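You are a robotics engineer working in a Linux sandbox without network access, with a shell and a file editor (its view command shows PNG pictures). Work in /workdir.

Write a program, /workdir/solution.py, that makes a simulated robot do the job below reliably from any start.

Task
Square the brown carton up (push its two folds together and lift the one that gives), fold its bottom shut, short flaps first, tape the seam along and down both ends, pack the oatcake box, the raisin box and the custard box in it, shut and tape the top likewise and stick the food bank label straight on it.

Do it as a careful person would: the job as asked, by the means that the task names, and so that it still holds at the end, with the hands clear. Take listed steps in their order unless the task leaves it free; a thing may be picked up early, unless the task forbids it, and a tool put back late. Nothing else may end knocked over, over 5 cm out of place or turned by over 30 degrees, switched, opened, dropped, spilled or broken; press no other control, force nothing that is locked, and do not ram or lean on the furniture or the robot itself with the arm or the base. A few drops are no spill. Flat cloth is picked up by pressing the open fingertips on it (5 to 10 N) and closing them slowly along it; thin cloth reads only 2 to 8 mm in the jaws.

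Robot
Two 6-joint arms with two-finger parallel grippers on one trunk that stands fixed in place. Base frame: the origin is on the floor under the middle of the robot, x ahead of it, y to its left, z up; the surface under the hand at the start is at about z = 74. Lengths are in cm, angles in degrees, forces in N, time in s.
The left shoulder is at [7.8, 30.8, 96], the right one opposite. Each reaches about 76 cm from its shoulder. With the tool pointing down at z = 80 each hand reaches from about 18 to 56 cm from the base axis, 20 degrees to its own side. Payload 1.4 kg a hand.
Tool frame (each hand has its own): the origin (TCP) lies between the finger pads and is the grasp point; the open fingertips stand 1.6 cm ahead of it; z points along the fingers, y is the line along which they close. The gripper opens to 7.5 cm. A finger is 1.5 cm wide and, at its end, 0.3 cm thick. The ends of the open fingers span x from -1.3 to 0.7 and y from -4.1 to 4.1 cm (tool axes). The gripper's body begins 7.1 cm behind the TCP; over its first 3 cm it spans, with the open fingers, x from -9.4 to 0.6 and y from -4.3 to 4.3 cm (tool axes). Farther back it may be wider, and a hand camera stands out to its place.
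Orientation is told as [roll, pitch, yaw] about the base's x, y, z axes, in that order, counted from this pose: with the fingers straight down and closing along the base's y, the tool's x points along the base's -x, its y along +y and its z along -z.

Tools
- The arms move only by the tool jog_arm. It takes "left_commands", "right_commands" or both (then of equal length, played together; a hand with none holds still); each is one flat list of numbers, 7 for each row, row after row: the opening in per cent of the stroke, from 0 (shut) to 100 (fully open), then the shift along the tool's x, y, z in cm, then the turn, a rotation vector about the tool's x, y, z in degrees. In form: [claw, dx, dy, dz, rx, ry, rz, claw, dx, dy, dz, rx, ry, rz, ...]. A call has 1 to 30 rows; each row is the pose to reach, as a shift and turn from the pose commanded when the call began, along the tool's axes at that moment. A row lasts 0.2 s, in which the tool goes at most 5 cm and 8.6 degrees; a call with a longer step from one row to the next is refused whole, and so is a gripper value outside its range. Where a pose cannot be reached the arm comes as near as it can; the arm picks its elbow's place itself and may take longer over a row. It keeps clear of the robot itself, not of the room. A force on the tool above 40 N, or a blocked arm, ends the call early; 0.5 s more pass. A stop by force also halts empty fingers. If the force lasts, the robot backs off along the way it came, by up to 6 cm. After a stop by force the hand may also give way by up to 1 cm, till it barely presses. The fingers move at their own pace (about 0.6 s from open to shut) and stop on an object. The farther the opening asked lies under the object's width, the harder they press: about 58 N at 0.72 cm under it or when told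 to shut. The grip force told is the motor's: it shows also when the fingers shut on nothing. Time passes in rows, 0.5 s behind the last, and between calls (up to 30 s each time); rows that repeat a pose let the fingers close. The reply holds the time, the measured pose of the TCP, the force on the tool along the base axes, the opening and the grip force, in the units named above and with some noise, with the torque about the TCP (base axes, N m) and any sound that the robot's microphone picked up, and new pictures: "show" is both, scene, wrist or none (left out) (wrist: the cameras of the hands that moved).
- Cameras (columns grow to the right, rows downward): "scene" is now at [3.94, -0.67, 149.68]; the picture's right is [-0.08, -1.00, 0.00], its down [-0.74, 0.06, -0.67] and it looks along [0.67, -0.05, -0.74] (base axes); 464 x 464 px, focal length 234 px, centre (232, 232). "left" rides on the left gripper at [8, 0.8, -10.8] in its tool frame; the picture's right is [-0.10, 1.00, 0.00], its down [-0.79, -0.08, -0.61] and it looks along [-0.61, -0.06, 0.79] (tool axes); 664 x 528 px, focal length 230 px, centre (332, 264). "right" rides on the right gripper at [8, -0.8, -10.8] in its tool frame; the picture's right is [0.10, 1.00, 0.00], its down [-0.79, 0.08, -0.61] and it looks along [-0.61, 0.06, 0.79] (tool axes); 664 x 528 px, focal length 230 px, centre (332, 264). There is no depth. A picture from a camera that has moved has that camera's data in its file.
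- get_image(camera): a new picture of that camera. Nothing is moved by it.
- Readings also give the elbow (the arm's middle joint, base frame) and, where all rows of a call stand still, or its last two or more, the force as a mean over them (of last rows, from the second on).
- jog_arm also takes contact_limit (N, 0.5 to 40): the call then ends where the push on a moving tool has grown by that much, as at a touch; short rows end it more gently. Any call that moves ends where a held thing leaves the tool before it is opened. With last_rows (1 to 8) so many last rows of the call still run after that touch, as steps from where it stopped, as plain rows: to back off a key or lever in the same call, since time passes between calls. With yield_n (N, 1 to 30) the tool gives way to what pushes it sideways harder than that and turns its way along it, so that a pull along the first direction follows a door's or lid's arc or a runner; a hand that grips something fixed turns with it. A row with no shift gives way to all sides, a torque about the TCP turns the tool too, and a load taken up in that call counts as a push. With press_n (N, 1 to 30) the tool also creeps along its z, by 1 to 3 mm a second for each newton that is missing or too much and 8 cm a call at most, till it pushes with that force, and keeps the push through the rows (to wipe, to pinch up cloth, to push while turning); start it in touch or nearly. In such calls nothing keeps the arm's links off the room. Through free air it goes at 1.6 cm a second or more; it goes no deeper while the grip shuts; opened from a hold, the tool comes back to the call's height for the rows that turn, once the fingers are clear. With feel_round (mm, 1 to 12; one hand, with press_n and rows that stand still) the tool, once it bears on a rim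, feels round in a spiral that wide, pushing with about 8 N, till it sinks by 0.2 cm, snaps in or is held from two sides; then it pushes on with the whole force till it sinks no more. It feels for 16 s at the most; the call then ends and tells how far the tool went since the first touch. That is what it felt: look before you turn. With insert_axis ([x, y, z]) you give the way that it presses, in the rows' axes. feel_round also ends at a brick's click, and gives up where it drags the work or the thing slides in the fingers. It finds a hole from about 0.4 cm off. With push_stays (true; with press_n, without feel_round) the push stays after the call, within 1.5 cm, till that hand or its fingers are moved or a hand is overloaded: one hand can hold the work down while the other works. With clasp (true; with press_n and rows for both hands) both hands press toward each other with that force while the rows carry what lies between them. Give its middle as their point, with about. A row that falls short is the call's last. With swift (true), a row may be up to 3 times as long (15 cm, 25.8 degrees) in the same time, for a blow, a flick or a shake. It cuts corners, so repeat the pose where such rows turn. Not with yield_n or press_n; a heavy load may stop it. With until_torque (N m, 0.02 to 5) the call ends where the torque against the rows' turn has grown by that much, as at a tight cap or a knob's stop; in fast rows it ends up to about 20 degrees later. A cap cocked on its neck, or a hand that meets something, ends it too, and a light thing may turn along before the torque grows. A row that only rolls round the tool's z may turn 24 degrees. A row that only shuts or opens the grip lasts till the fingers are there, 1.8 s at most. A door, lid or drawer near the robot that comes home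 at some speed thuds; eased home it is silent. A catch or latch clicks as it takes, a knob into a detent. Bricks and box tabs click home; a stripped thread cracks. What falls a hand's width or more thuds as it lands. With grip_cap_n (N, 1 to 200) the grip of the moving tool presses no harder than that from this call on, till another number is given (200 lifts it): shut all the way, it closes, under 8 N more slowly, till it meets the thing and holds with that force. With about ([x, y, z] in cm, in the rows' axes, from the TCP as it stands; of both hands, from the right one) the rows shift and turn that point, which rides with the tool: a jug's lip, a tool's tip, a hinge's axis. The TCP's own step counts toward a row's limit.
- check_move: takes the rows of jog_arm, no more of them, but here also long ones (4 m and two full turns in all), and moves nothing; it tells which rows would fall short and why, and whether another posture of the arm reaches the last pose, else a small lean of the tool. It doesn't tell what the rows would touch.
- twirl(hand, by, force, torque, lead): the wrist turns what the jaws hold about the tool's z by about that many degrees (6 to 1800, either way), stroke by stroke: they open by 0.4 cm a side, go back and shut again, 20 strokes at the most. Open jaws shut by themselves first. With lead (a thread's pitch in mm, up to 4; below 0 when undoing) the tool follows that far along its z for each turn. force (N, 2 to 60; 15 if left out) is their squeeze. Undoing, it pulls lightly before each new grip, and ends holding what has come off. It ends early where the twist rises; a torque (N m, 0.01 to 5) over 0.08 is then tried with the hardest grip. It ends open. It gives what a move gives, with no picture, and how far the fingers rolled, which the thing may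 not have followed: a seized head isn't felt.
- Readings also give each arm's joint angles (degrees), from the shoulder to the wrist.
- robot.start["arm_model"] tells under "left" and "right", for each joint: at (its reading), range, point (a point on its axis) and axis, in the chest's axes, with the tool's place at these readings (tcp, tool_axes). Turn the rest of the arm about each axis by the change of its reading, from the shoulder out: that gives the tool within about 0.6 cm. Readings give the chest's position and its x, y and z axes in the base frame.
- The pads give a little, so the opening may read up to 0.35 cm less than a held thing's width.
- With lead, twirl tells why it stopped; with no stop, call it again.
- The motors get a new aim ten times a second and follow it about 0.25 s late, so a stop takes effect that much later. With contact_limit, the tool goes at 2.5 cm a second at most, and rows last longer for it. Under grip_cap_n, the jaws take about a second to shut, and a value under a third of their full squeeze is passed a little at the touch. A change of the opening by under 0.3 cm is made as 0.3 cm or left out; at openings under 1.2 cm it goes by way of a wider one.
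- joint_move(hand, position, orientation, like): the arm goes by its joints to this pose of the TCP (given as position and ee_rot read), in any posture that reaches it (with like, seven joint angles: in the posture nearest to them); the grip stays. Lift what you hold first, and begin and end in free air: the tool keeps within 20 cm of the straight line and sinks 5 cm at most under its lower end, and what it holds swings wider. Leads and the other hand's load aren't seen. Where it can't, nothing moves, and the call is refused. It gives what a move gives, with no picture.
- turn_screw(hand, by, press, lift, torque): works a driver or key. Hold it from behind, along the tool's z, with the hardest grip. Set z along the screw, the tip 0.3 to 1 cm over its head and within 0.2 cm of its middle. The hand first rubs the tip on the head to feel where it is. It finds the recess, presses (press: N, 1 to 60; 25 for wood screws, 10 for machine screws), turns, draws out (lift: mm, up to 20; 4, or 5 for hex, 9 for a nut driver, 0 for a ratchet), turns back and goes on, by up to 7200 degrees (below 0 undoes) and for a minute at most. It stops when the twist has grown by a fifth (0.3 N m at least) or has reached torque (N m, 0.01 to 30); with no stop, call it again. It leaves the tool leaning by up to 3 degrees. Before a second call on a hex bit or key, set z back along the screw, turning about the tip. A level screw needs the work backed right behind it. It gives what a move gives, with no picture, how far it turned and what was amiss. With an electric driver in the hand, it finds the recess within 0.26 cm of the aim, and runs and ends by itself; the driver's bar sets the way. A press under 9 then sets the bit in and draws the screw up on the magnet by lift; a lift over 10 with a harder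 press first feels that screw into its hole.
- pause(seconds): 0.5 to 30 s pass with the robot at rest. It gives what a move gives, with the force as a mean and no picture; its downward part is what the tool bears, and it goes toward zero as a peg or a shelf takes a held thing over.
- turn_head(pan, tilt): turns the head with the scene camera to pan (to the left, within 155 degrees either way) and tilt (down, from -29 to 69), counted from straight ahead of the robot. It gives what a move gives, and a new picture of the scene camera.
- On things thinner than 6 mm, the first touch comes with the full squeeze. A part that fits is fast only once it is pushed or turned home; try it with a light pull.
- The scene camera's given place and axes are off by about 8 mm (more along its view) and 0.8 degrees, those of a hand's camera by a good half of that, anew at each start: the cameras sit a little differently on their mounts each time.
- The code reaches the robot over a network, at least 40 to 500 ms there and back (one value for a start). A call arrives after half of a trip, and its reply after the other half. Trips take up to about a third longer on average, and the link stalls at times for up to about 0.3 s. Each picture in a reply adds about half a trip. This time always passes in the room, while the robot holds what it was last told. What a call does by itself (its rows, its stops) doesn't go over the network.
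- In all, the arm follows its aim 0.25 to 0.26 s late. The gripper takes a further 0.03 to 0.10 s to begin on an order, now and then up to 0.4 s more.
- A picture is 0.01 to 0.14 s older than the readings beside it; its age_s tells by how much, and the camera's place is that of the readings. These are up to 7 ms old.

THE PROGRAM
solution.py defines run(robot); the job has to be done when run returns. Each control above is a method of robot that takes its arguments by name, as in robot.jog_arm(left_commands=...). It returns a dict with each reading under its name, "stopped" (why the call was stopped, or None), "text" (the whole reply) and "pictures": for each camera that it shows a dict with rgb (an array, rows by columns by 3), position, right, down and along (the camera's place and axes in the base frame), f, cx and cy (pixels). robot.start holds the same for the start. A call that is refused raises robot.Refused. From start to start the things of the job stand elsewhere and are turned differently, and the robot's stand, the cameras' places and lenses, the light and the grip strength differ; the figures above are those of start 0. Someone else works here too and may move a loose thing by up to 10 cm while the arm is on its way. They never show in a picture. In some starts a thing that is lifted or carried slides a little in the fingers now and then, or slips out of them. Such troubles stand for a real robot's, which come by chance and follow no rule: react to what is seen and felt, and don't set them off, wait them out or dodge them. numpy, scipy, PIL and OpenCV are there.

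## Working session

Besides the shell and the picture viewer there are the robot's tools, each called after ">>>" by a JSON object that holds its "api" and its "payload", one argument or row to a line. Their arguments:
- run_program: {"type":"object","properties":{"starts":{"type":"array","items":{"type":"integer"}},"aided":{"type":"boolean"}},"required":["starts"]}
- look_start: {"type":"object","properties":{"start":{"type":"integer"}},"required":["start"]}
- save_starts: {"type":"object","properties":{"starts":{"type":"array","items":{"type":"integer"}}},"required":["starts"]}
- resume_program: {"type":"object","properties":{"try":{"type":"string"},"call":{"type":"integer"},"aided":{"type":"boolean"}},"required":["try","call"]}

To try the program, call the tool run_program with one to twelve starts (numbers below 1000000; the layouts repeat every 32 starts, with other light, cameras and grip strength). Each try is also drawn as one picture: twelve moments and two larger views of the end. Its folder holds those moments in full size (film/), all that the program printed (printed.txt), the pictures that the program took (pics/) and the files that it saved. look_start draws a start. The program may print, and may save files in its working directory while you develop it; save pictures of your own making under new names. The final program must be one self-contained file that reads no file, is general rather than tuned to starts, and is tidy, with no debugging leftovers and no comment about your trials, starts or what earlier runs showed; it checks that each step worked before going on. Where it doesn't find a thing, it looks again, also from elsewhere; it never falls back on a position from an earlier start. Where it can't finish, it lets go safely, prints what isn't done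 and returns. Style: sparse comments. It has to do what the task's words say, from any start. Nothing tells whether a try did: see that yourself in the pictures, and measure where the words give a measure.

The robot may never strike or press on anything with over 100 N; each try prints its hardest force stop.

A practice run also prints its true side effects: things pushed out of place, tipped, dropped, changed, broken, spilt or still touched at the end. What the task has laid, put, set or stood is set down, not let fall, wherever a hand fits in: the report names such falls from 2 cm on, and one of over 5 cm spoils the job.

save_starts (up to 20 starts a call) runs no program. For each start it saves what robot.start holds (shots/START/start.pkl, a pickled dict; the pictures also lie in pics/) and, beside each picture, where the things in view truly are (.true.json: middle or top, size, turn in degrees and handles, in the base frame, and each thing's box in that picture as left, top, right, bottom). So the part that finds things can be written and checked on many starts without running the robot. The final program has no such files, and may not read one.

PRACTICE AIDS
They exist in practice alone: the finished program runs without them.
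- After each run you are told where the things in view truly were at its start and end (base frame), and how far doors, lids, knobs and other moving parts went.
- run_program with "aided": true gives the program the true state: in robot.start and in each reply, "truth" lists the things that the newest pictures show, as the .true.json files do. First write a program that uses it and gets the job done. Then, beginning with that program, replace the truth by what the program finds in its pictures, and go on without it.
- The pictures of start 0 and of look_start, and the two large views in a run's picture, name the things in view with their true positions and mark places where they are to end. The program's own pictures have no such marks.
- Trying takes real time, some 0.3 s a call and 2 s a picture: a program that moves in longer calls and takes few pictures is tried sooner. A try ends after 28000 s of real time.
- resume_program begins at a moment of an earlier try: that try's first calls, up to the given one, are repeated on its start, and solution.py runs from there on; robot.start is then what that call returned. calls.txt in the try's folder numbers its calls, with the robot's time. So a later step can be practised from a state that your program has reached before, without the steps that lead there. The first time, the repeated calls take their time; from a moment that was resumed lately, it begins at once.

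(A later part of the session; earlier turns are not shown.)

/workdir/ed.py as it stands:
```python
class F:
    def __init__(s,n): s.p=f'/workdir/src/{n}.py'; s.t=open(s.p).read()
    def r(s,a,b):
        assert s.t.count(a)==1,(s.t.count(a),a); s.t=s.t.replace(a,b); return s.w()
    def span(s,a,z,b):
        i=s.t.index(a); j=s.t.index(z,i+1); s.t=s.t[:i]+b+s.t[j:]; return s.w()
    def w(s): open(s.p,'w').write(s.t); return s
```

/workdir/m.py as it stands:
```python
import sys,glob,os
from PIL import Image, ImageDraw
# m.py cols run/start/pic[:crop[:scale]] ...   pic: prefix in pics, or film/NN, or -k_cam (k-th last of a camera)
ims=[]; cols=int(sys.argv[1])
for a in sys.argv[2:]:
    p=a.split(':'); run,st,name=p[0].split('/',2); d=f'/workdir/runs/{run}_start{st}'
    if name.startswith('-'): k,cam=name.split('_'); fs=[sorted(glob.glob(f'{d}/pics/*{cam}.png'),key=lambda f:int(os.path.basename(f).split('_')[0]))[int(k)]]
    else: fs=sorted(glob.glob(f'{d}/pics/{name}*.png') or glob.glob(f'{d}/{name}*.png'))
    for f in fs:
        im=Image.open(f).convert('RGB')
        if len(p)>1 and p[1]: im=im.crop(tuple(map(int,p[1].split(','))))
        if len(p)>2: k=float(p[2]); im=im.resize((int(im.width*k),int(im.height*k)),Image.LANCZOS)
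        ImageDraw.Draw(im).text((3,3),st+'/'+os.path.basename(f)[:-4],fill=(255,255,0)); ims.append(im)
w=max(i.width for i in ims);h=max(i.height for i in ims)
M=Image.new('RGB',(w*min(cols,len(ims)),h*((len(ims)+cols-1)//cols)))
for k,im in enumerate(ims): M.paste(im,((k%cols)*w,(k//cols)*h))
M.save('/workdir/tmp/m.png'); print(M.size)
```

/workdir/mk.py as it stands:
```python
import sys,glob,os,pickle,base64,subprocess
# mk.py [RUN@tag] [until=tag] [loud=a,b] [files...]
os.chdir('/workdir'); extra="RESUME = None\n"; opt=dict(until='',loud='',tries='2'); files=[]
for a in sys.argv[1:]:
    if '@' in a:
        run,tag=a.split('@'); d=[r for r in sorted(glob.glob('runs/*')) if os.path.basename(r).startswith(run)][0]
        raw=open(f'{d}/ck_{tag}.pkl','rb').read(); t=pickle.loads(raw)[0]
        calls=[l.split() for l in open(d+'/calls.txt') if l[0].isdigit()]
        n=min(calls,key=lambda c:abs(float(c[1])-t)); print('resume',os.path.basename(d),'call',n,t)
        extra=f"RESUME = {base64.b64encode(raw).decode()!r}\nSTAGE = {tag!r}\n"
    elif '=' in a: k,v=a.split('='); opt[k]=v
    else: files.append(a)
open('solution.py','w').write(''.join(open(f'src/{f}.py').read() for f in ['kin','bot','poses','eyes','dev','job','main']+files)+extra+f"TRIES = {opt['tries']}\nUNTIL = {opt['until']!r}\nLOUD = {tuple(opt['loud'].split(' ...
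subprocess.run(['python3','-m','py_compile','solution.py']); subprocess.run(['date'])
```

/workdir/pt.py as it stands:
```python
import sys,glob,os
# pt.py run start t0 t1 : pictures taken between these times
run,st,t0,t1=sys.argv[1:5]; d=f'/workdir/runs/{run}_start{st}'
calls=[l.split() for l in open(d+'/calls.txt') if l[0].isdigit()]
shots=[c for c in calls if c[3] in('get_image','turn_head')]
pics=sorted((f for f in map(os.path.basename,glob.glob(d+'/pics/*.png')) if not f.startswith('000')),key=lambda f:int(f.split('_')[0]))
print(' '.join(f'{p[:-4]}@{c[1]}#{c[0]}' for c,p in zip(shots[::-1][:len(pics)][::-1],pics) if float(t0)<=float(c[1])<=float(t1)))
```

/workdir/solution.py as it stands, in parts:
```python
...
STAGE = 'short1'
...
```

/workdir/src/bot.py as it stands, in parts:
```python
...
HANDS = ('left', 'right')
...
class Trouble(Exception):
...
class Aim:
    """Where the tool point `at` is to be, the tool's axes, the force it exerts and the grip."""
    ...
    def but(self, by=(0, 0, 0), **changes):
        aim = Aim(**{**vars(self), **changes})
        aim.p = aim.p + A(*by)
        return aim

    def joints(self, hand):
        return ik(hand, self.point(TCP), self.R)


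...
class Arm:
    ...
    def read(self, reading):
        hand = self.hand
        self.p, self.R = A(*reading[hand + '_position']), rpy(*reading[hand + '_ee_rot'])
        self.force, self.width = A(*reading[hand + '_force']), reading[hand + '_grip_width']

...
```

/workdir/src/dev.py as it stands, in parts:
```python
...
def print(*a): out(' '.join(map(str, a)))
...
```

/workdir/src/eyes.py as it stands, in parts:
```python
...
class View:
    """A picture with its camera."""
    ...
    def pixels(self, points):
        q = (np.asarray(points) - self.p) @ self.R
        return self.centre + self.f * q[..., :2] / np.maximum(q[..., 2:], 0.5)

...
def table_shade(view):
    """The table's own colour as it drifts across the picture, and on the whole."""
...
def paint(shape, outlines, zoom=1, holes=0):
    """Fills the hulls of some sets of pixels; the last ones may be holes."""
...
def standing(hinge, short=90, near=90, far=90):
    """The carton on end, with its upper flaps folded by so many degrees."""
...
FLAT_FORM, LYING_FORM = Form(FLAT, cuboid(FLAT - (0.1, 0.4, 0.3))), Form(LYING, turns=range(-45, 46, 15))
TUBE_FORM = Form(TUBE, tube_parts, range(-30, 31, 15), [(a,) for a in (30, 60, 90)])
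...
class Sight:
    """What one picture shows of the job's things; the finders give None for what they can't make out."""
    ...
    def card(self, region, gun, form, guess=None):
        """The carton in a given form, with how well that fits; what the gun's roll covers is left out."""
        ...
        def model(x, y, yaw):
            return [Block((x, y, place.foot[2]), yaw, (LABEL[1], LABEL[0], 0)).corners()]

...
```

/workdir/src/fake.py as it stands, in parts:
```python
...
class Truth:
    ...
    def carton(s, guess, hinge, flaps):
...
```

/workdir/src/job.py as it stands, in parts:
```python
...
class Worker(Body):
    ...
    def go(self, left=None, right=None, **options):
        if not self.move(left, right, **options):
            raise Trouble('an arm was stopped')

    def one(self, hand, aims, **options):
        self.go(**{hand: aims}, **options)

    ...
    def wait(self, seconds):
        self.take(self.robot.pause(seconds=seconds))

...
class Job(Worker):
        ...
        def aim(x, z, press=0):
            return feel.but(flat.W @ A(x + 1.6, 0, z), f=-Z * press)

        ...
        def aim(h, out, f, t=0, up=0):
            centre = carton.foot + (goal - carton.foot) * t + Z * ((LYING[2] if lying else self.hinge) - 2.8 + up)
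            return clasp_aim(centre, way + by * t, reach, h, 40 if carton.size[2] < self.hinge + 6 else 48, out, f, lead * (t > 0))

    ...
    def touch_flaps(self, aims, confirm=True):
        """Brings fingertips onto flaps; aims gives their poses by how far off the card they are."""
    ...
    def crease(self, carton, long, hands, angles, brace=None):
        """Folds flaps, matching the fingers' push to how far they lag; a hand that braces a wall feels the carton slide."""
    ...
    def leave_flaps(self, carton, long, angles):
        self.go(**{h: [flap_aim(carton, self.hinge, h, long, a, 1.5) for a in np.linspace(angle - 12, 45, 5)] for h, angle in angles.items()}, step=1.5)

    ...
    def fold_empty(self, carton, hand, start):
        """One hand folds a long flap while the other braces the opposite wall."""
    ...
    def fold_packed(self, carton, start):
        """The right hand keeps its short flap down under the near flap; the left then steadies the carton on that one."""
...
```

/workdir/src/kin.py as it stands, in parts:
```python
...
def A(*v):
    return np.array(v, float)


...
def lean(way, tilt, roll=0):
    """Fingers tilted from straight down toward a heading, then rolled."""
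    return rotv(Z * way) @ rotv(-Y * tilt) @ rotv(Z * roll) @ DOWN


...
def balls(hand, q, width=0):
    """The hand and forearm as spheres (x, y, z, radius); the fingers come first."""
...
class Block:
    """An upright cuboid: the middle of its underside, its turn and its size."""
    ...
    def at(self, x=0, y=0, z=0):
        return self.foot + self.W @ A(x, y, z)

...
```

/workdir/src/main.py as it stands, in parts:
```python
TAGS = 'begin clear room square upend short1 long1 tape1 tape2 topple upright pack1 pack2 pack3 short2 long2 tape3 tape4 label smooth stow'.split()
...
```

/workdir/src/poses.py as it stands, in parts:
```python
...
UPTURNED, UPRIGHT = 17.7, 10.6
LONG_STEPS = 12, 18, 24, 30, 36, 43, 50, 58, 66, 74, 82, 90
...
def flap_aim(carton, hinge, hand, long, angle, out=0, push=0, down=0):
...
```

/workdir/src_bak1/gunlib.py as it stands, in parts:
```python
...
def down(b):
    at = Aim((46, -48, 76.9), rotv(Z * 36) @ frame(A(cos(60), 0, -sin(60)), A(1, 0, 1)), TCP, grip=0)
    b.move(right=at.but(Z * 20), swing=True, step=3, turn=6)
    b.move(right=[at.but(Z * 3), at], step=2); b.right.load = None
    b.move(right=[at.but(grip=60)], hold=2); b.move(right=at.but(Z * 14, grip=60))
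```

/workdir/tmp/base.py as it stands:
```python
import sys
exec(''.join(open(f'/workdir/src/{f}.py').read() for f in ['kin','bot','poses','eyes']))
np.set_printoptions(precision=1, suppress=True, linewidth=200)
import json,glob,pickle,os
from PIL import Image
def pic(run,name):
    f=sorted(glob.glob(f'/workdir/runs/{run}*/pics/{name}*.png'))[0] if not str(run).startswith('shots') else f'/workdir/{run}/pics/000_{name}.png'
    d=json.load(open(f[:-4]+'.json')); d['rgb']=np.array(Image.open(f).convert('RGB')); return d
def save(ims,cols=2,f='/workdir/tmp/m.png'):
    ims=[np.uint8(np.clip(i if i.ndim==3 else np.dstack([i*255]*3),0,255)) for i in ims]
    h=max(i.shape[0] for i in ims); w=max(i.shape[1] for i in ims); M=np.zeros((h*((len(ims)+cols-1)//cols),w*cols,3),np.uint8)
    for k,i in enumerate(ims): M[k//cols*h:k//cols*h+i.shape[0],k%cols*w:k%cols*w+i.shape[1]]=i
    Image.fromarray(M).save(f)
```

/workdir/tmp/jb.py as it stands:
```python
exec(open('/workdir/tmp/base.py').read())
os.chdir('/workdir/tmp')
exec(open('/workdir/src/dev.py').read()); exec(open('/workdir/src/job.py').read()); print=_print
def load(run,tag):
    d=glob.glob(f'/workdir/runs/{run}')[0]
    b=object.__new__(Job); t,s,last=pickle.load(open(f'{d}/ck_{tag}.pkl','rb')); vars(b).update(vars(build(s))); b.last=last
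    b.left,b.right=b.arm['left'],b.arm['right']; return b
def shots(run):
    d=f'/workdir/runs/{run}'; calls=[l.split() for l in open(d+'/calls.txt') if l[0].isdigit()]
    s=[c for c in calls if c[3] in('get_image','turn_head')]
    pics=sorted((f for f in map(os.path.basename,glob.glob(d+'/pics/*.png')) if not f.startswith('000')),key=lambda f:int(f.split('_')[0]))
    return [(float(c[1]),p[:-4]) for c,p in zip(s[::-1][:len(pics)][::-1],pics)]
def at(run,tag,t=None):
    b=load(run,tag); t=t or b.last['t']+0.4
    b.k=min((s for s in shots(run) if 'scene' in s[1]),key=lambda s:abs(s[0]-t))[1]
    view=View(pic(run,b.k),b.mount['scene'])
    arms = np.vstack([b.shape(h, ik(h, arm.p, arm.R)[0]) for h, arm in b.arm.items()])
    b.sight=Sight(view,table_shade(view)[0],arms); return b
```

```bash
cd /workdir && for s in 1 5 8 21 25 26 30; do echo "-- $s"; grep -E "crs|\[short" runs/108_start$s/full.txt | awk '/short/{print prev2; print prev; print; exit} {prev2=prev; prev=$0}' | cut -c1-150; done; grep -E "crs" runs/108_start5/full.txt | cut -c1-150
```

```text
-- 1
[crs t308] 130 -0.33 3.30 [0.4 0.1] Le[-0.  0.4 -0.3] Re[0.1 -0.4 0.1] lbf=145 rbf=136
[crs t309] 151 -0.03 2.70 [0.3 0.7] Le[-0.1 0. -0. ] Re[-0.1 -0. -0. ] lbf=159 lw=91 rbf=155
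[short t318] Le[-0.  0.1 -0.2] Re[0.1 -0. -0.6] lbf=94 lw=91 rbf=91
-- 5
[crs t224] 130 -0.35 2.80 [0.2 0.5] Le[0.2 0.3 -0.1] Re[-0.1 -0.4 -0.2] lbf=136 lw=91 rbf=134
[crs t225] 151 0.16 2.20 [0.4 0.6] Le[-0.1 -0.2 -0.1] Re[-0.1 0.1 0.1] lbf=152 lw=91 rbf=149
[short t233] Le[0. -0.1 -0.3] Re[0. -0.2 -0.4] lw=91 rbf=87
-- 8
[crs t216] 130 -0.27 2.90 [0.3 0.4] Le[-0.1 0.3 -0.2] Re[0.1 -0.1 -0.2] lbf=137 lw=88 rbf=135
[crs t217] 151 0.18 2.40 [0.3 0.4] Le[-0.2 -0.1 0.1] Re[-0.1 0.2 -0. ] lbf=153 lw=87 rbf=153
[short t225] Le[0.1 0. -0.4] Re[-0.1 -0.1 -0.3] lw=87
-- 21
[crs t228] 130 -0.43 3.60 [0.5 0.1] Le[0.  0.3 -0.4] Re[-0.2 -0.3 -0.2] lbf=141 lw=89 rbf=144
[crs t229] 151 -0.07 2.90 [0.4 0.3] Le[-0. 0. 0.] Re[-0.3 -0. -0.1] lbf=159 rbf=160
[short t238] Le[0.1 0.1 -0.4] Re[-0.1 0. -0.3] lbf=94 rbf=95
-- 25
[crs t346] 130 -0.32 3.00 [0. 0.5] Le[-0.2 0.2 -0.3] Re[0.1 -0.3 -0.2] lbf=145 lw=87 rbf=142
[crs t348] 151 0.05 2.40 [-0.  0.6] Le[-0.3 -0.1 0.1] Re[-0.  0. -0.1] lbf=163 lw=87 rbf=159
[short t357] Le[-0.  0. -0.4] Re[0. -0.1 -0.4] lbf=104 lw=87 rbf=105
-- 26
[crs t300] 130 -0.54 3.50 [0.8 -0.1] Le[-0.1 0.5 -0.5] Re[-0. -0.3 -0.2] lbf=143 rbf=138
[crs t301] 151 0.06 2.50 [0.6 0.1] Le[-0.3 -0. -0.2] Re[-0.  0.2 0.1] lbf=156 rbf=153
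[short t309] Le[-0.  0.2 -0.5] Re[-0.1 0. -0.2] lbf=92
-- 30
[crs t223] 130 -0.69 3.20 [0.6 0.3] Le[-0.4 0.6 -0.5] Re[-0.2 -0.5 -0.4] ftf=2 lbf=140 lw=92 rbf=141
[crs t224] 151 0.23 2.00 [0.6 0.6] Le[-0.2 -0.2 0.2] Re[-0.2 0.2 0.1] ftf=2 lbf=151 lw=92 rbf=153
[short t232] Le[-0.  0.1 -0.5] Re[0. -0.1 -0.4] ftf=2 lbf=89 lw=92
[crs t216] 14 -0.31 4 [0. 0.] Le[0.2 -0.4 -0.1] Re[0.  0.2 -0. ] lbf=17 lw=91 rbf=16
[crs t217] 24 0.08 3.40 [0. 0.1] Le[-0.1 0.1 -0. ] Re[-0.2 -0.1 0. ] lbf=22 lw=91 rbf=24
[crs t218] 34 0.33 3.60 [-0.1 0.1] Le[-0.2 0.4 0.1] Re[-0.2 -0.3 -0. ] ftf=2 lbf=30 lw=91 rbf=33
[crs t219] 46 0.15 4.20 [-0.3 -0.2] Le[-0.3 0.4 -0.2] Re[-0.1 -0.5 -0.2] ftf=2 lbf=44 lw=91 rbf=46
[crs t220] 60 0.11 4.50 [-0.7 -0.8] Le[-0.4 0.6 -0.3] Re[-0.1 -0.7 -0.3] ftf=2 lbf=58 lw=91 rbf=59
[crs t221] 75 -0.11 4.70 [-1.2 -1.3] Le[-0.3 0.6 -0.3] Re[0. -0.8 -0.3] lbf=78 lw=91 rbf=75
[crs t222] 92 -0.27 4.50 [-1.5 -1.6] Le[-0.2 0.9 -0.3] Re[0.2 -1. -0.2] lbf=100 lw=91 rbf=95
[crs t223] 110 -0.64 4 [0. 0.] Le[-0.  0.7 -0.5] Re[0.1 -1. -0.3] lbf=120 lw=91 rbf=117
[crs t224] 130 -0.35 2.80 [0.2 0.5] Le[0.2 0.3 -0.1] Re[-0.1 -0.4 -0.2] lbf=136 lw=91 rbf=134
[crs t225] 151 0.16 2.20 [0.4 0.6] Le[-0.1 -0.2 -0.1] Re[-0.1 0.1 0.1] lbf=152 lw=91 rbf=149
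```

```bash
cd /workdir && python3 -c "
from PIL import Image
im=Image.open('runs/112_start5/film/05_330s.png'); print(im.size)"; python3 m.py 2 112/5/film/04 112/5/film/05
```

```text
(640, 400)
(1280, 400)
```

View /workdir/tmp/m.png

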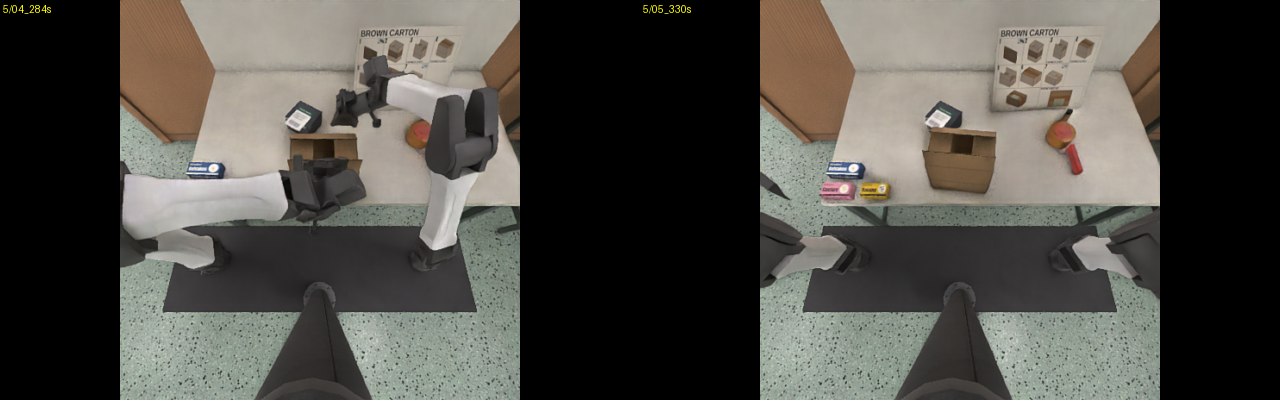

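```bash
cd /workdir && python3 - <<'EOF'
from ed import F
j=F('job')
j.r("(110, 130, 151))","(110, 130, 147, 159))").r("{h: 151 if h in deep","{h: 159 if h in deep")
j.r("round(resist, 1), A(*down.values()))","round(resist, 1), A(*down.values()), 'brown carton')")
EOF
python3 mk.py 108_start5@upend until=long1 loud=flaps,short tries=1
```

```text
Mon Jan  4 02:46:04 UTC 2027
resume 108_start5 call ['112', '207.0', 's', 'jog_arm'] 207.0
```

>>> {"api": "resume_program", "payload": {
  "try": "108_start5",
  "call": 112,
  "aided": true
}}

```text
start 5: the program ran to its end; ended at 339 s after 107 calls; force stops 0; side effects: wj carton front bottom is still touched; picture: runs/113_start5/film.png
truly, at the start (base frame, cm): brown carton middle [47.4, -6.6, 74.2], turned -93.0 degrees; oatcake box middle [38.2, 20.4, 76.0], turned -72.0 degrees; brown carton inside top [42.9, -6.4, 81.8], turned -93.0 degrees; raisin box middle [48.5, 13.3, 75.8], turned -81.0 degrees; custard box middle [50.9, 29.0, 76.1], turned -107.0 degrees; food bank label middle [61.1, 10.3, 81.5], turned -124.0 degrees; brown carton back bottom flap middle [37.7, -21.1, 75.1], turned to 0.0 degrees (shut 90.0, open 0.0); brown carton front bottom flap middle [38.5, -6.1, 74.2], turned to 0.0 degrees (shut 90.0, open 0.0); brown carton left bottom flap middle [39.1, -2.6, 74.8], turned to 0.0 degrees (shut 90.0, open 0.0); brown carton back wall middle [46.6, -21.6, 75.1], turned to 178.0 degrees (shut 90.0, open 0.0); brown carton left wall middle [47.6, -3.1, 74.8], turned to 2.0 degrees (shut 90.0, open 0.0); label feeder middle [63.3, 8.8, 77.7], turned -124.0 degrees; brown carton back top flap middle [55.5, -22.0, 75.1], turned to 0.0 degrees (shut 90.0, open 0.0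); brown carton front top flap middle [56.3, -7.1, 74.2], turned to 0.0 degrees (shut 90.0, open 0.0); brown carton left top flap middle [56.1, -3.5, 74.8], turned to 0.0 degrees (shut 90.0, open 0.0)
truly, at the end (base frame, cm): brown carton middle [29.0, 1.3, 89.0], turned -96.0 degrees; oatcake box middle [41.8, 46.4, 76.0], turned -92.0 degrees; raisin box middle [32.8, 33.1, 75.8], turned -91.0 degrees; custard box middle [32.7, 47.4, 76.1], turned -91.0 degrees; food bank label middle [63.8, 8.5, 81.5], turned -124.0 degrees; brown carton front bottom flap middle [30.6, 1.1, 97.8], turned to 2.0 degrees (shut 90.0, open 0.0); brown carton back bottom flap middle [42.4, -0.3, 94.3], turned to 51.5 degrees (shut 90.0, open 0.0); brown carton right bottom flap middle [36.6, -7.0, 92.2], turned to 91.8 degrees (shut 90.0, open 0.0); brown carton back wall middle [44.1, -0.4, 86.5], turned to 90.6 degrees (shut 90.0, open 0.0); brown carton right wall middle [35.4, -10.7, 87.8], turned to 89.4 degrees (shut 90.0, open 0.0); brown carton left bottom flap middle [38.0, 7.7, 92.1], turned to 94.4 degrees (shut 90.0, open 0.0); brown carton left wall middle [37.7, 11.5, 87.8], turned to 89.4 degrees (shut 90.0, open 0.0); brown carton back top flap middle [42.6, -0.3, 77.7], turned to 1.0 degrees (shut 90.0, open 0.0); brown carton front top flap middle [27.7, 1.4, 80.3], turned to 1.4 degrees (shut 90.0, open 0.0); brown carton right top flap middle [34.0, -10.5, 79.4], turned to 0.6 degrees (shut 90.0, open 0.0); brown carton left top flap middle [36.3, 11.7, 79.4], turned to -0.2 degrees (shut 90.0, open 0.0)
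truly, parts that move: brown carton back bottom flap turns from 90 (shut) to 0 (open) degrees: 0 at the start, -0.9 to 90.4 on the way, 51.5 at the end; brown carton front bottom flap turns from 90 (shut) to 0 (open) degrees: 0 at the start, -2 to 12.3 on the way, 2 at the end; brown carton left bottom flap turns from 90 (shut) to 0 (open) degrees: 0 at the start, 0 to 160.3 on the way, 94.4 at the end; brown carton back wall turns from 90 (shut) to 0 (open) degrees: 178 at the start, 45 to 178 on the way, 90.6 at the end; brown carton left wall turns from 90 (shut) to 0 (open) degrees: 2 at the start, 2 to 135 on the way, 89.4 at the end; brown carton back top flap turns from 90 (shut) to 0 (open) degrees: 0 at the start, 0 to 12.2 on the way, 1 at the end; brown carton front top flap turns from 90 (shut) to 0 (open) degrees: 0 at the start, 0 to 3.3 on the way, 1.4 at the end; brown carton left top flap turns from 90 (shut) to 0 (open) degrees: 0 at the start, -0.2 to 0 on the way, -0.2 at the end
[short t249] Le[0.  0.1 -0.5] Re[0.1 -0.2 -0.5] lbf=95 rbf=92
[flaps t253] 0 0 
[short t287] Le[0. -0.1 -0.2] Re[-0.1 -0.1 0.1] bbf=52 ftf=2 lbf=95 rbf=92
[flaps t294] -5 53 
fold_long: a flap does not follow the finger
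TROUBLE long1 a flap does not follow the finger 335.6
END long1 335.6
```

```bash
cd /workdir && grep -E "crs|crease|flaps" runs/113_start5/full.txt | cut -c1-170 | sed -n 9,48p
```

```text
[crs t238] 130 -0.41 3.10 0 [0.5 0.2] bro[32.3, -0.7, 86.6] y-88 t90 Le[-0.1 0.3 -0.2] Re[-0.1 -0.4 -0.2] lbf=136 rbf=134
[crs t239] 147 0.06 2.30 0 [0.6 0.3] bro[32.3, -0.7, 86.6] y-88 t90 Le[-0.2 -0.1 0. ] Re[-0.1 -0.  0.1] lbf=149 rbf=146
[crs t240] 159 0.10 2.40 0 [0.7 0.3] bro[32.3, -0.7, 86.6] y-88 t90 Le[-0.3 -0.1 -0. ] Re[-0.  0.1 0.2] lbf=160 rbf=156
[flaps t253] 0 0 
[crease t268] 12 -0.82 5.50 0 [0.] bro[32.4, -0.3, 86.6] y-90 t90 Le[0.3 -0.4 0.3] Re[-0.5 -0.1 -0.1] bbf=15 lbf=95 rbf=92
[crease t269] 18 -0.09 4.00 0.60 [0.2] bro[32.3, -0.3, 86.6] y-90 t89 Le[0.2 -0.4 0.2] Re[0.1 -0.  0.1] bbf=15 lbf=95 rbf=92
[crease t270] 24 0.41 3.90 1.00 [0.4] bro[32.2, -0.3, 86.6] y-91 t89 Le[0.1 -0.5 0.2] Re[0.4 0. 0.3] bbf=16 lbf=95 rbf=92
[crease t271] 30 0.24 4.60 1.20 [0.5] bro[32.2, -0.3, 86.6] y-91 t90 Le[0.1 -0.5 0.2] Re[0.3 -0.1 0.1] bbf=22 ftf=2 lbf=95 rbf=92
[crease t271] 36 0.56 5.00 1.40 [0.4] bro[32.2, -0.3, 86.6] y-91 t90 Le[0.1 -0.5 0.2] Re[0.6 -0.1 0.2] bbf=24 ftf=2 lbf=95 rbf=92
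[crease t272] 36 0.10 6.00 1.50 [0.2] bro[32.2, -0.3, 86.6] y-91 t90 Le[0.1 -0.5 0.2] Re[0.2 -0.1 -0. ] bbf=28 ftf=2 lbf=95 rbf=92
[crease t273] 43 0.47 6.20 1.70 [0.1] bro[32.2, -0.3, 86.6] y-91 t90 Le[0.1 -0.5 0.2] Re[0.5 -0.1 0.3] bbf=31 ftf=2 lbf=95 rbf=92
[crease t274] 43 -0.13 7.10 1.90 [0.] bro[32.2, -0.3, 86.6] y-91 t90 Le[0.1 -0.5 0.2] Re[-0. -0.1 -0.1] bbf=37 ftf=2 lbf=95 rbf=92
[crease t274] 50 -0.36 6.80 2.00 [0.1] bro[32.2, -0.3, 86.6] y-91 t90 Le[0.1 -0.5 0.2] Re[-0.3 -0.1 -0.2] bbf=47 ftf=2 lbf=95 rbf=92
[crease t275] 58 -0.47 6.20 2.10 [0.2] bro[32.2, -0.3, 86.6] y-91 t90 Le[0.1 -0.5 0.1] Re[-0.4 -0.1 -0.3] bbf=57 ftf=2 lbf=95 rbf=92
[crease t276] 66 -0.30 5.30 2.20 [0.4] bro[32.2, -0.3, 86.6] y-91 t90 Le[0.1 -0.5 -0. ] Re[-0.3 -0. -0.2] bbf=63 ftf=2 lbf=95 rbf=92
[crease t277] 74 -0.20 4.80 2.30 [0.5] bro[32.2, -0.3, 86.6] y-91 t90 Le[0. -0.4 -0.1] Re[-0.1 -0.1 -0.2] bbf=70 ftf=2 lbf=95 rbf=92
[crease t278] 82 0.26 4.40 2.30 [0.5] bro[32.2, -0.3, 86.6] y-91 t90 Le[-0. -0.5 -0.1] Re[0.3 0. 0.2] bbf=72 ftf=2 lbf=95 rbf=92
[crease t278] 90 0.37 4.90 2.20 [0.4] bro[32.2, -0.3, 86.6] y-91 t90 Le[-0. -0.5 -0.1] Re[0.6 0. 0.4] bbf=78 ftf=2 lbf=95 rbf=92
[flaps t294] -5 53 
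[crease t308] 12 -0.51 5.50 0 [0.] bro[31.8, 2.1, 90.0] y-98 t104 Le[0.4 -0.1 0.4] Re[-0.2 -0.1 -0.3] bbf=52 fbf=7 lbf=94 lw=87 rbf=92
[crease t309] 18 0.07 4.60 -0.50 [0.8] bro[32.2, 2.0, 90.2] y-98 t105 Le[0.1 -0.2 0.2] Re[0.1 -0.1 -0.1] bbf=53 fbf=7 lbf=94 lw=87 rbf=92
[crease t310] 24 0.62 4.70 -0.20 [1.] bro[32.6, 2.0, 90.5] y-98 t106 Le[-0.3 -0.4 -0.2] Re[0.5 -0.  0.1] bbf=54 fbf=6 lbf=94 lw=87 rbf=92
[crease t310] 24 0.46 5.80 0.80 [0.3] bro[32.6, 1.9, 90.6] y-98 t107 Le[-0.2 -0.3 -0.3] Re[0.4 -0.  0.2] bbf=54 fbf=5 lbf=94 lw=87 rbf=92
[crease t311] 24 0.32 6.70 1.50 [-0.4] bro[32.6, 1.8, 90.6] y-98 t107 Le[-0.2 -0.3 -0.3] Re[0.3 -0.  0.2] bbf=55 fbf=4 lbf=94 lw=87 rbf=92
[crease t312] 30 0.67 7.20 2.10 [-1.] bro[32.6, 1.2, 90.8] y-96 t108 Le[-0.4 -0.7 0. ] Re[0.3 -0.1 0.1] bbf=58 fbf=5 lbf=94 lw=87 rbf=92
[crease t313] 30 0.59 8.50 2.80 [-1.5] bro[32.6, 1.2, 90.8] y-96 t108 Le[-0.4 -0.7 0. ] Re[0.3 -0.1 0.1] bbf=58 fbf=6 lbf=94 lw=87 rbf=92
[crease t314] 30 0.49 9.50 3.40 [-1.9] bro[32.6, 1.2, 90.8] y-96 t108 Le[-0.3 -0.7 -0. ] Re[0.3 -0.1 0.1] bbf=58 fbf=7 lbf=94 lw=87 rbf=92
[crease t314] 30 0.46 10.00 3.90 [-2.] bro[32.5, 1.1, 90.8] y-95 t108 Le[-0.3 -0.7 0. ] Re[0.2 -0.1 0. ] bbf=59 fbf=7 lbf=94 lw=87 rbf=92
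[crease t315] 30 0.44 10.00 4.30 [-2.] bro[32.5, 1.1, 90.8] y-95 t108 Le[-0.3 -0.7 0. ] Re[0.2 -0.1 0. ] bbf=59 fbf=7 lbf=94 lw=87 rbf=92
[crease t316] 36 0.85 10.00 4.70 [-2.] bro[32.5, 0.8, 90.7] y-95 t108 Le[-0.7 -1.  0.1] Re[0.2 -0.2 -0. ] bbf=59 btf=3 fbf=8 lbf=94 lw=87 rbf=92
[crease t317] 36 0.85 10.00 5.00 [-2.] bro[32.5, 0.8, 90.7] y-95 t108 Le[-0.7 -1.  0.1] Re[0.2 -0.2 -0. ] bbf=59 btf=3 fbf=8 lbf=94 lw=87 rbf=92
[crease t317] 36 0.85 10.00 5.00 [-2.] bro[32.5, 0.8, 90.7] y-95 t108 Le[-0.7 -1.  0.1] Re[0.2 -0.2 -0. ] bbf=59 btf=3 fbf=8 lbf=94 lw=87 rbf=92
[crease t318] 36 0.85 10.00 5.00 [-2.] bro[32.5, 0.8, 90.7] y-95 t108 Le[-0.7 -1.  0.1] Re[0.2 -0.2 -0. ] bbf=59 btf=3 fbf=8 lbf=94 lw=87 rbf=92
[crease t319] 36 0.85 10.00 5.00 [-2.] bro[32.5, 0.8, 90.7] y-95 t108 Le[-0.7 -1.  0.1] Re[0.2 -0.2 -0. ] bbf=59 btf=3 fbf=8 lbf=94 lw=87 rbf=92
[crease t320] 43 1.23 10.00 5.00 [-2.] bro[32.8, 0.8, 90.2] y-95 t107 Le[-1.1 -1.  0.1] Re[0.5 -0.3 -0.2] bbf=58 btf=8 fbf=10 lbf=94 lw=87 rbf=92
[crease t320] 43 1.23 10.00 5.00 [-2.] bro[32.8, 0.8, 90.2] y-95 t107 Le[-1.1 -1.  0.1] Re[0.5 -0.3 -0.1] bbf=58 btf=8 fbf=10 lbf=94 lw=87 rbf=92
[crease t321] 43 1.23 10.00 5.00 [-2.] bro[32.8, 0.8, 90.2] y-95 t107 Le[-1.1 -1.  0.1] Re[0.5 -0.3 -0.1] bbf=58 btf=8 fbf=10 lbf=94 lw=87 rbf=92
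[crease t322] 43 1.23 10.00 5.00 [-2.] bro[32.8, 0.8, 90.2] y-95 t107 Le[-1.1 -1.  0.1] Re[0.5 -0.3 -0.1] bbf=58 btf=8 fbf=10 lbf=94 lw=87 rbf=92
[crease t323] 43 1.23 10.00 5.00 [-2.] bro[32.8, 0.8, 90.2] y-95 t107 Le[-1.1 -1.  0.1] Re[0.5 -0.3 -0.1] bbf=58 btf=8 fbf=10 lbf=94 lw=87 rbf=92
[crease t324] 50 1.52 10.00 5.00 [-2.] bro[33.1, 0.6, 89.8] y-96 t105 Le[-1.4 -1.2 0.2] Re[0.8 -0.5 -0.3] bbf=58 btf=12 fbf=11 lbf=94 lw=88 rbf=92
```

```bash
cd /workdir && python3 - <<'EOF'
from ed import F
j=F('job')
j.span("    def fold_empty(","    def fold_packed(","""    def fold_far(self, carton, start):
        \"\"\"The right hand folds the empty carton's far flap while the left one braces the near wall.\"\"\"
        def flap(*more):
            return flap_aim(carton, self.hinge, 'right', True, *more)

        def wall(*more):
            return flap_aim(carton, self.hinge, 'left', True, 0, *more).but(-Z * 7.3)

        self.touch_flaps(lambda out: {'left': wall(out), 'right': flap(start, out)})
        self.go(wall(0, 1))
        self.crease(carton, True, ['right'], [a for a in LONG_STEPS if a > start], 'left')
        self.go(wall(0), flap(90, 0, 9))
        self.wait(4)
        self.leave_flaps(carton, True, {'right': 90})
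        self.go(wall(3), self.right.aim.but((-1, -6, 3)), step=2)

    def fold_near(self, carton, start):
        \"\"\"The left hand folds the near flap while the right one holds the carton down by the far one.\"\"\"
        def press(z, f=0):
            return Aim(carton.at(2.8, -4, self.hinge + z), carton.W @ lean(90, 32), f=-Z * f, grip=0)

        self.touch_flaps(lambda out: {'left': flap_aim(carton, self.hinge, 'left', True, start, out + 0.7), 'right': press(4 + out)})
        self.go(right=[press(2, 3), press(0.4, 8), press(0.4, 15)], step=1)
        self.crease(carton, True, ['left'], [a for a in LONG_STEPS if a > start], 'right')
        self.go(flap_aim(carton, self.hinge, 'left', True, 90, 0, 9), press(0.4, 9))
        self.wait(4)
        self.leave_flaps(carton, True, {'left': 90})
        self.go(self.left.aim.but((0, 3, 3)), [press(0.4), press(7), press(7).but(-Y * 5)], step=1.5)

""")
j.r("""            else:
                hand = 'right' if folded['right'] < 30 else 'left'
                self.fold_empty(carton, hand, start[hand])
""","""            elif folded['right'] < 30:
                self.fold_far(carton, start['right'])
            else:
                self.fold_near(carton, start['left'])
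""")
EOF
cat > tmp/t3.py <<'EOF'
exec(open('/workdir/tmp/base.py').read())
for x in (36,39,42,44):
  for yaw in (-8,0,8):
    c=Block((x,-1,74),yaw,(15,22,20))
    print(x,yaw,[round(Aim(c.at(2.8, -4, UPTURNED + z), c.W @ lean(90, 32)).joints('right')[1],1) for z in (0.4,4,7)], round(Aim(c.at(2.8, -9, UPTURNED + 7), c.W @ lean(90, 32)).joints('right')[1],1))
EOF
python3 tmp/t3.py; python3 mk.py 108_start5@upend until=tape1 loud=flaps,short,taped,roll tries=1
```

```text
36 -8 [np.float64(39.7), np.float64(33.4), np.float64(27.8)] 27.1
36 0 [np.float64(34.7), np.float64(28.7), np.float64(23.2)] 20.9
36 8 [np.float64(29.4), np.float64(23.6), np.float64(16.9)] 13.7
39 -8 [np.float64(32.7), np.float64(26.8), np.float64(21.4)] 24.7
39 0 [np.float64(27.5), np.float64(21.8), np.float64(16.6)] 17.6
39 8 [np.float64(22.2), np.float64(16.6), np.float64(11.6)] 9.3
42 -8 [np.float64(25.4), np.float64(19.8), np.float64(14.7)] 19.9
42 0 [np.float64(20.2), np.float64(14.8), np.float64(9.8)] 13.2
42 8 [np.float64(14.7), np.float64(9.4), np.float64(4.6)] 3.1
44 -8 [np.float64(20.5), np.float64(15.1), np.float64(10.1)] 15.3
44 0 [np.float64(15.1), np.float64(9.9), np.float64(5.1)] 8.6
44 8 [np.float64(9.6), np.float64(4.5), np.float64(-3.7)] -3.5
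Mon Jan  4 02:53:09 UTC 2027
resume 108_start5 call ['112', '207.0', 's', 'jog_arm'] 207.0
```

>>> {"api": "resume_program", "payload": {
  "try": "108_start5",
  "call": 112,
  "aided": true
}}

```text
start 5: the program ran to its end; ended at 231 s after 17 calls; force stops 0; side effects: none; picture: runs/114_start5/film.png
truly, at the start (base frame, cm): brown carton middle [47.4, -6.6, 74.2], turned -93.0 degrees; oatcake box middle [38.2, 20.4, 76.0], turned -72.0 degrees; brown carton inside top [42.9, -6.4, 81.8], turned -93.0 degrees; raisin box middle [48.5, 13.3, 75.8], turned -81.0 degrees; custard box middle [50.9, 29.0, 76.1], turned -107.0 degrees; food bank label middle [61.1, 10.3, 81.5], turned -124.0 degrees; brown carton back bottom flap middle [37.7, -21.1, 75.1], turned to 0.0 degrees (shut 90.0, open 0.0); brown carton front bottom flap middle [38.5, -6.1, 74.2], turned to 0.0 degrees (shut 90.0, open 0.0); brown carton left bottom flap middle [39.1, -2.6, 74.8], turned to 0.0 degrees (shut 90.0, open 0.0); brown carton back wall middle [46.6, -21.6, 75.1], turned to 178.0 degrees (shut 90.0, open 0.0); brown carton left wall middle [47.6, -3.1, 74.8], turned to 2.0 degrees (shut 90.0, open 0.0); label feeder middle [63.3, 8.8, 77.7], turned -124.0 degrees; brown carton back top flap middle [55.5, -22.0, 75.1], turned to 0.0 degrees (shut 90.0, open 0.0); brown carton front top flap middle [56.3, -7.1, 74.2], turned to 0.0 degrees (shut 90.0, open 0.0); brown carton left top flap middle [56.1, -3.5, 74.8], turned to 0.0 degrees (shut 90.0, open 0.0)
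truly, at the end (base frame, cm): brown carton middle [32.4, -2.6, 86.6], turned -88.0 degrees; oatcake box middle [41.8, 46.4, 76.0], turned -92.0 degrees; raisin box middle [32.8, 33.1, 75.8], turned -91.0 degrees; custard box middle [32.7, 47.4, 76.1], turned -91.0 degrees; food bank label middle [63.8, 8.5, 81.5], turned -124.0 degrees; brown carton right bottom flap middle [40.3, -12.4, 95.1], turned to 1.4 degrees (shut 90.0, open 0.0); brown carton left bottom flap middle [39.5, 9.9, 95.1], turned to 0.0 degrees (shut 90.0, open 0.0); brown carton right wall middle [40.4, -12.5, 86.6], turned to 98.0 degrees (shut 90.0, open 0.0); brown carton front bottom flap middle [32.4, -2.6, 95.5], turned to -0.0 degrees (shut 90.0, open 0.0); brown carton left wall middle [39.5, 9.9, 86.6], turned to 98.0 degrees (shut 90.0, open 0.0); brown carton back bottom flap middle [47.5, 0.0, 95.5], turned to 0.8 degrees (shut 90.0, open 0.0); brown carton back wall middle [47.5, 0.0, 86.6], turned to 82.0 degrees (shut 90.0, open 0.0); brown carton right top flap middle [40.3, -12.5, 78.2], turned to -0.0 degrees (shut 90.0, open 0.0); brown carton left top flap middle [39.5, 9.9, 78.2], turned to -0.0 degrees (shut 90.0, open 0.0); brown carton front top flap middle [32.5, -2.6, 77.8], turned to 1.5 degrees (shut 90.0, open 0.0); brown carton back top flap middle [47.5, 0.0, 77.8], turned to 0.1 degrees (shut 90.0, open 0.0)
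truly, parts that move: brown carton back bottom flap turns from 90 (shut) to 0 (open) degrees: 0 at the start, 0 to 0.8 on the way, 0.8 at the end; brown carton front bottom flap turns from 90 (shut) to 0 (open) degrees: 0 at the start, 0 to 0 on the way, -0 at the end; brown carton left bottom flap turns from 90 (shut) to 0 (open) degrees: 0 at the start, 0 to 0 on the way, 0 at the end; brown carton back wall turns from 90 (shut) to 0 (open) degrees: 178 at the start, 82 to 178 on the way, 82 at the end; brown carton left wall turns from 90 (shut) to 0 (open) degrees: 2 at the start, 2 to 98 on the way, 98 at the end; brown carton back top flap turns from 90 (shut) to 0 (open) degrees: 0 at the start, 0 to 0.1 on the way, 0.1 at the end; brown carton front top flap turns from 90 (shut) to 0 (open) degrees: 0 at the start, 0 to 1.5 on the way, 1.5 at the end; brown carton left top flap turns from 90 (shut) to 0 (open) degrees: 0 at the start, 0 to 0 on the way, -0 at the end
fold_short: the carton has moved
TROUBLE short1 the carton has moved 228.4
END short1 228.4
```

```bash
cd /workdir && grep -E "crease|flaps" runs/114_start5/full.txt | cut -c1-150 | tail -20
```

```text
(no output)
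```

```bash
cd /workdir && cut -c1-150 runs/114_start5/full.txt | grep -v survey; cut -c1-150 runs/113_start5/full.txt | grep -v survey | head -8
```

```text
[carton t220] [40.7 -0.8] 3.70 h25.2 a4 fit0.98 
[unmoved t225] carton [0.4 -1.5] -8.20 0.82 Le[0.2 -0.2 0.1] Re[-0.7 0.1 0.1] lw=98
fold_short: the carton has moved
TROUBLE short1 the carton has moved 228.4
END short1 228.4
[carton t220] [40.8 -0.8] 3.00 h25.2 a3 fit0.98 
[unmoved t225] carton [0.4 -1.5] -6.00 0.82 Le[0.1 -0.2 0.1] Re[-0.8 -0.1 0. ] lw=98
[crs t230] 14 -0.30 4 0 [0. 0.] bro[32.4, -0.7, 86.7] y-88 t90 Le[0. -0.4 0.2] Re[0.1 0.3 0. ] lbf=15 rbf=17
[crs t231] 24 0.11 3.50 0 [0.4 0.2] bro[32.4, -0.7, 86.6] y-88 t90 Le[-0.1 0.1 0.1] Re[-0. -0.  0.1] lbf=21 rbf=24
[crs t232] 34 0.21 3.70 0 [0.6 0.2] bro[32.4, -0.7, 86.6] y-88 t90 Le[-0.2 0.2 0.2] Re[0. -0.2 -0.1] lbf=31 rbf=34
[crs t233] 46 0.03 4.00 0 [0.6 -0.1] bro[32.4, -0.7, 86.6] y-88 t90 Le[-0.2 0.2 -0.1] Re[0.1 -0.3 -0.3] lbf=45 rbf=48
[crs t234] 60 0.02 4.10 0 [0.4 -0.6] bro[32.4, -0.7, 86.6] y-88 t90 Le[-0.3 0.4 -0.3] Re[0.1 -0.7 -0.3] lbf=60 rbf=59
[crs t235] 75 -0.21 4.10 0 [0. -1.1] bro[32.3, -0.7, 86.6] y-88 t90 Le[-0.3 0.4 -0.5] Re[0.2 -0.7 -0.3] lbf=80 rbf=75
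```

```bash
cd /workdir && python3 pt.py 114 5 219 226; cat > tmp/t4.py <<'EOF'
exec(open('/workdir/tmp/jb.py').read())
b=load('108_start5','upend'); run='114_start5'
k=[s for s in shots(run) if abs(s[0]-225)<1][0][1]
c=Block((40.7,-0.8,74),3.7,(15,22,25))
arms=np.vstack([balls(h,flap_aim(c,UPTURNED,h,False,0,3).joints(h)[0],7.5) for h in HANDS])
view=View(pic(run,k),b.mount['scene']); s=Sight(view,table_shade(view)[0],arms)
f=standing(UPTURNED,0,0,0); n=s.card(b.top,b.things['gun'],f,c); print(n.foot,n.yaw,n.fit)
im=view.rgb.copy(); o=paint(im.shape,[view.pixels(p) for p in f.model(*n.foot[:2],n.yaw)])
m=np.dstack([s.mask['card']*255,o*120,s.seen*120])
w=np.s_[90:260,130:330]
save([cv2.resize(np.float32(i[w]),None,fx=3,fy=3,interpolation=cv2.INTER_NEAREST) for i in (im,m)])
EOF
python3 tmp/t4.py
```

```text
153_scene@225.4#125
[39.9 -1.8 74. ] 3.280000000000001 0.9807350730974177
```

View /workdir/tmp/m.png

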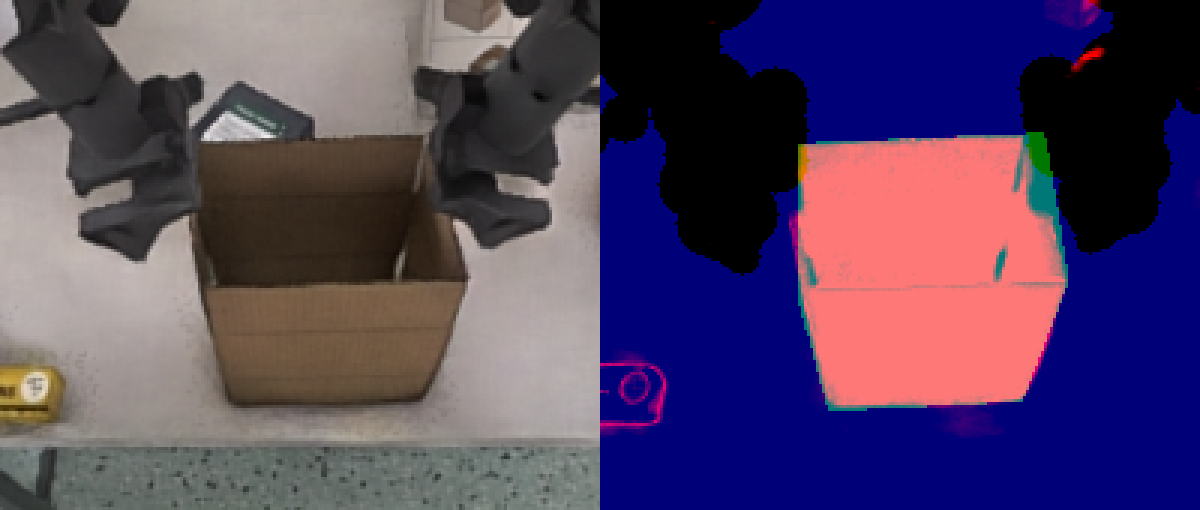

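```bash
cd /workdir && python3 - <<'EOF'
from ed import F
F('dev').r("standing(*k)\n","standing(*(k + k[-1:] if len(k) == 3 else k))\n")
j=F('job')
j.r("1.8 if self.form is TUBE_FORM else 5 + 0.7 * len(self.packed)","2.5 if self.limp else 5 + 0.7 * len(self.packed)")
j.r("self.form, self.hinge, self.ride = FLAT_FORM, UPTURNED, 1.1","self.form, self.hinge, self.limp, self.ride = FLAT_FORM, UPTURNED, True, 1.1")
j.r("""            raise Trouble('a short flap still stands')
""","""            raise Trouble('a short flap still stands')
        self.limp = False
""")
F('dev').r("vars(b).setdefault('ride', 1.1)","vars(b).setdefault('limp', STAGE in TAGS[:5])")
EOF
python3 mk.py 108_start5@upend until=tape1 loud=flaps,short,taped,roll tries=1
```

```text
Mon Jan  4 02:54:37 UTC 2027
resume 108_start5 call ['112', '207.0', 's', 'jog_arm'] 207.0
```

>>> {"api": "resume_program", "payload": {
  "try": "108_start5",
  "call": 112,
  "aided": true
}}

```text
start 5: the program ran to its end; ended at 420 s after 133 calls; force stops 0; side effects: none; picture: runs/115_start5/film.png
truly, at the start (base frame, cm): brown carton middle [47.4, -6.6, 74.2], turned -93.0 degrees; oatcake box middle [38.2, 20.4, 76.0], turned -72.0 degrees; brown carton inside top [42.9, -6.4, 81.8], turned -93.0 degrees; raisin box middle [48.5, 13.3, 75.8], turned -81.0 degrees; custard box middle [50.9, 29.0, 76.1], turned -107.0 degrees; food bank label middle [61.1, 10.3, 81.5], turned -124.0 degrees; brown carton back bottom flap middle [37.7, -21.1, 75.1], turned to 0.0 degrees (shut 90.0, open 0.0); brown carton front bottom flap middle [38.5, -6.1, 74.2], turned to 0.0 degrees (shut 90.0, open 0.0); brown carton left bottom flap middle [39.1, -2.6, 74.8], turned to 0.0 degrees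 (shut 90.0, open 0.0); brown carton back wall middle [46.6, -21.6, 75.1], turned to 178.0 degrees (shut 90.0, open 0.0); brown carton left wall middle [47.6, -3.1, 74.8], turned to 2.0 degrees (shut 90.0, open 0.0); label feeder middle [63.3, 8.8, 77.7], turned -124.0 degrees; brown carton back top flap middle [55.5, -22.0, 75.1], turned to 0.0 degrees (shut 90.0, open 0.0); brown carton front top flap middle [56.3, -7.1, 74.2], turned to 0.0 degrees (shut 90.0, open 0.0); brown carton left top flap middle [56.1, -3.5, 74.8], turned to 0.0 degrees (shut 90.0, open 0.0)
truly, at the end (base frame, cm): oatcake box middle [41.8, 46.4, 76.0], turned -92.0 degrees; raisin box middle [32.8, 33.1, 75.8], turned -91.0 degrees; custard box middle [32.7, 47.4, 76.1], turned -91.0 degrees
truly, parts that move: brown carton back bottom flap turns from 90 (shut) to 0 (open) degrees: 0 at the start, 0 to 90.5 on the way, 89 at the end; brown carton front bottom flap turns from 90 (shut) to 0 (open) degrees: 0 at the start, -0.2 to 90.5 on the way, 90.5 at the end; brown carton left bottom flap turns from 90 (shut) to 0 (open) degrees: 0 at the start, 0 to 159.4 on the way, 93.8 at the end; brown carton back wall turns from 90 (shut) to 0 (open) degrees: 178 at the start, 82 to 178 on the way, 89 at the end; brown carton left wall turns from 90 (shut) to 0 (open) degrees: 2 at the start, 2 to 98 on the way, 91 at the end; brown carton back top flap turns from 90 (shut) to 0 (open) degrees: 0 at the start, -0.3 to 6.5 on the way, 0.3 at the end; brown carton front top flap turns from 90 (shut) to 0 (open) degrees: 0 at the start, -0.1 to 6.7 on the way, 1.8 at the end; brown carton left top flap turns from 90 (shut) to 0 (open) degrees: 0 at the start, 0 to 0 on the way, -0 at the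 end
[short t234] Le[-0.1 -0. -0.4] Re[-0. -0.2 -0.5] lbf=94 rbf=93
[flaps t238] 0 0 
[short t270] Le[-0.1 0. -0.3] Re[0.2 -0. -0.2] bbf=52 ftf=2 lbf=94 lw=91 rbf=93
[flaps t277] 0 53 
[short t312] Le[0.1 -0.1 -0.1] Re[0.2 0. -0.3] bbf=53 fbf=52 ftf=2 lbf=94 lw=91 rbf=93
[flaps t317] 45 53 
[roll t368] -14.70 -6.50 0 0 [0.4 -14.4 -6.4] Le[0.2 0. -0.1] Re[0. 0.3 0.1] bbf=88 ftf=2 lbf=94 rbf=93
[roll t371] -10.90 -6.50 0 0 [0.2 -13.8 -7.3] Le[0.2 0. -0.1] Re[-0.2 -2.9 -0.8] bbf=88 ftf=2 lbf=94 rbf=93
[roll t372] -13.80 -6.50 6.50 0 [-0.2 -12.6 -6.7] Le[0.1 -0.3 -0.1] Re[-0.5 1.2 -0.2] bbf=88 ftf=2 lbf=94 rbf=93
[roll t373] -12.80 -6.50 6.50 0 [-0.1 -12.6 -6.8] Le[0.1 -0.2 -0.1] Re[-0.5 0.2 -0.3] bbf=88 ftf=2 lbf=94 rbf=93
[roll t375] -12.80 -1.30 6.50 0 [-0.2 -12.6 -1.9] Le[0.1 -0.2 -0.1] Re[-0.5 0.2 -0.6] bbf=88 ftf=2 lbf=94 rbf=93
[roll t376] -13.80 -0.50 2.50 0 [0.3 -11.3  0.2] Le[0.1 -0.1 -0.1] Re[-0.1 2.4 0.7] bbf=88 ftf=2 lbf=94 rbf=93
[roll t378] -11.00 -0.10 0 -2 [0.6 -10.6  0.2] Le[0.2 0.1 -0.1] Re[0.3 0.4 0.2] bbf=88 ftf=2 lbf=94 rbf=93
[roll t379] -11.40 0.10 0 -7.50 [0.4 -11.3  0. ] Le[0.1 0.1 -0.2] Re[0.  0.1 -0.1] bbf=89 ftf=2 lbf=94 rbf=93
[roll t380] -11.40 -0.10 0 -7.50 [0.4 -11.2 -0. ] Le[0.1 0. -0.1] Re[0. 0.2 0.1] bbf=89 ftf=2 lbf=94 rbf=93
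[roll t384] 0.60 0.20 0.90 -7.50 [1. 1.4 0.3] Le[0.1 -0.1 -0.2] Re[0.2 0.8 0.2] bbf=89 ftf=3 lbf=94 rbf=93
[taped t416] 1.00 6.00 
END tape1 416.2
```

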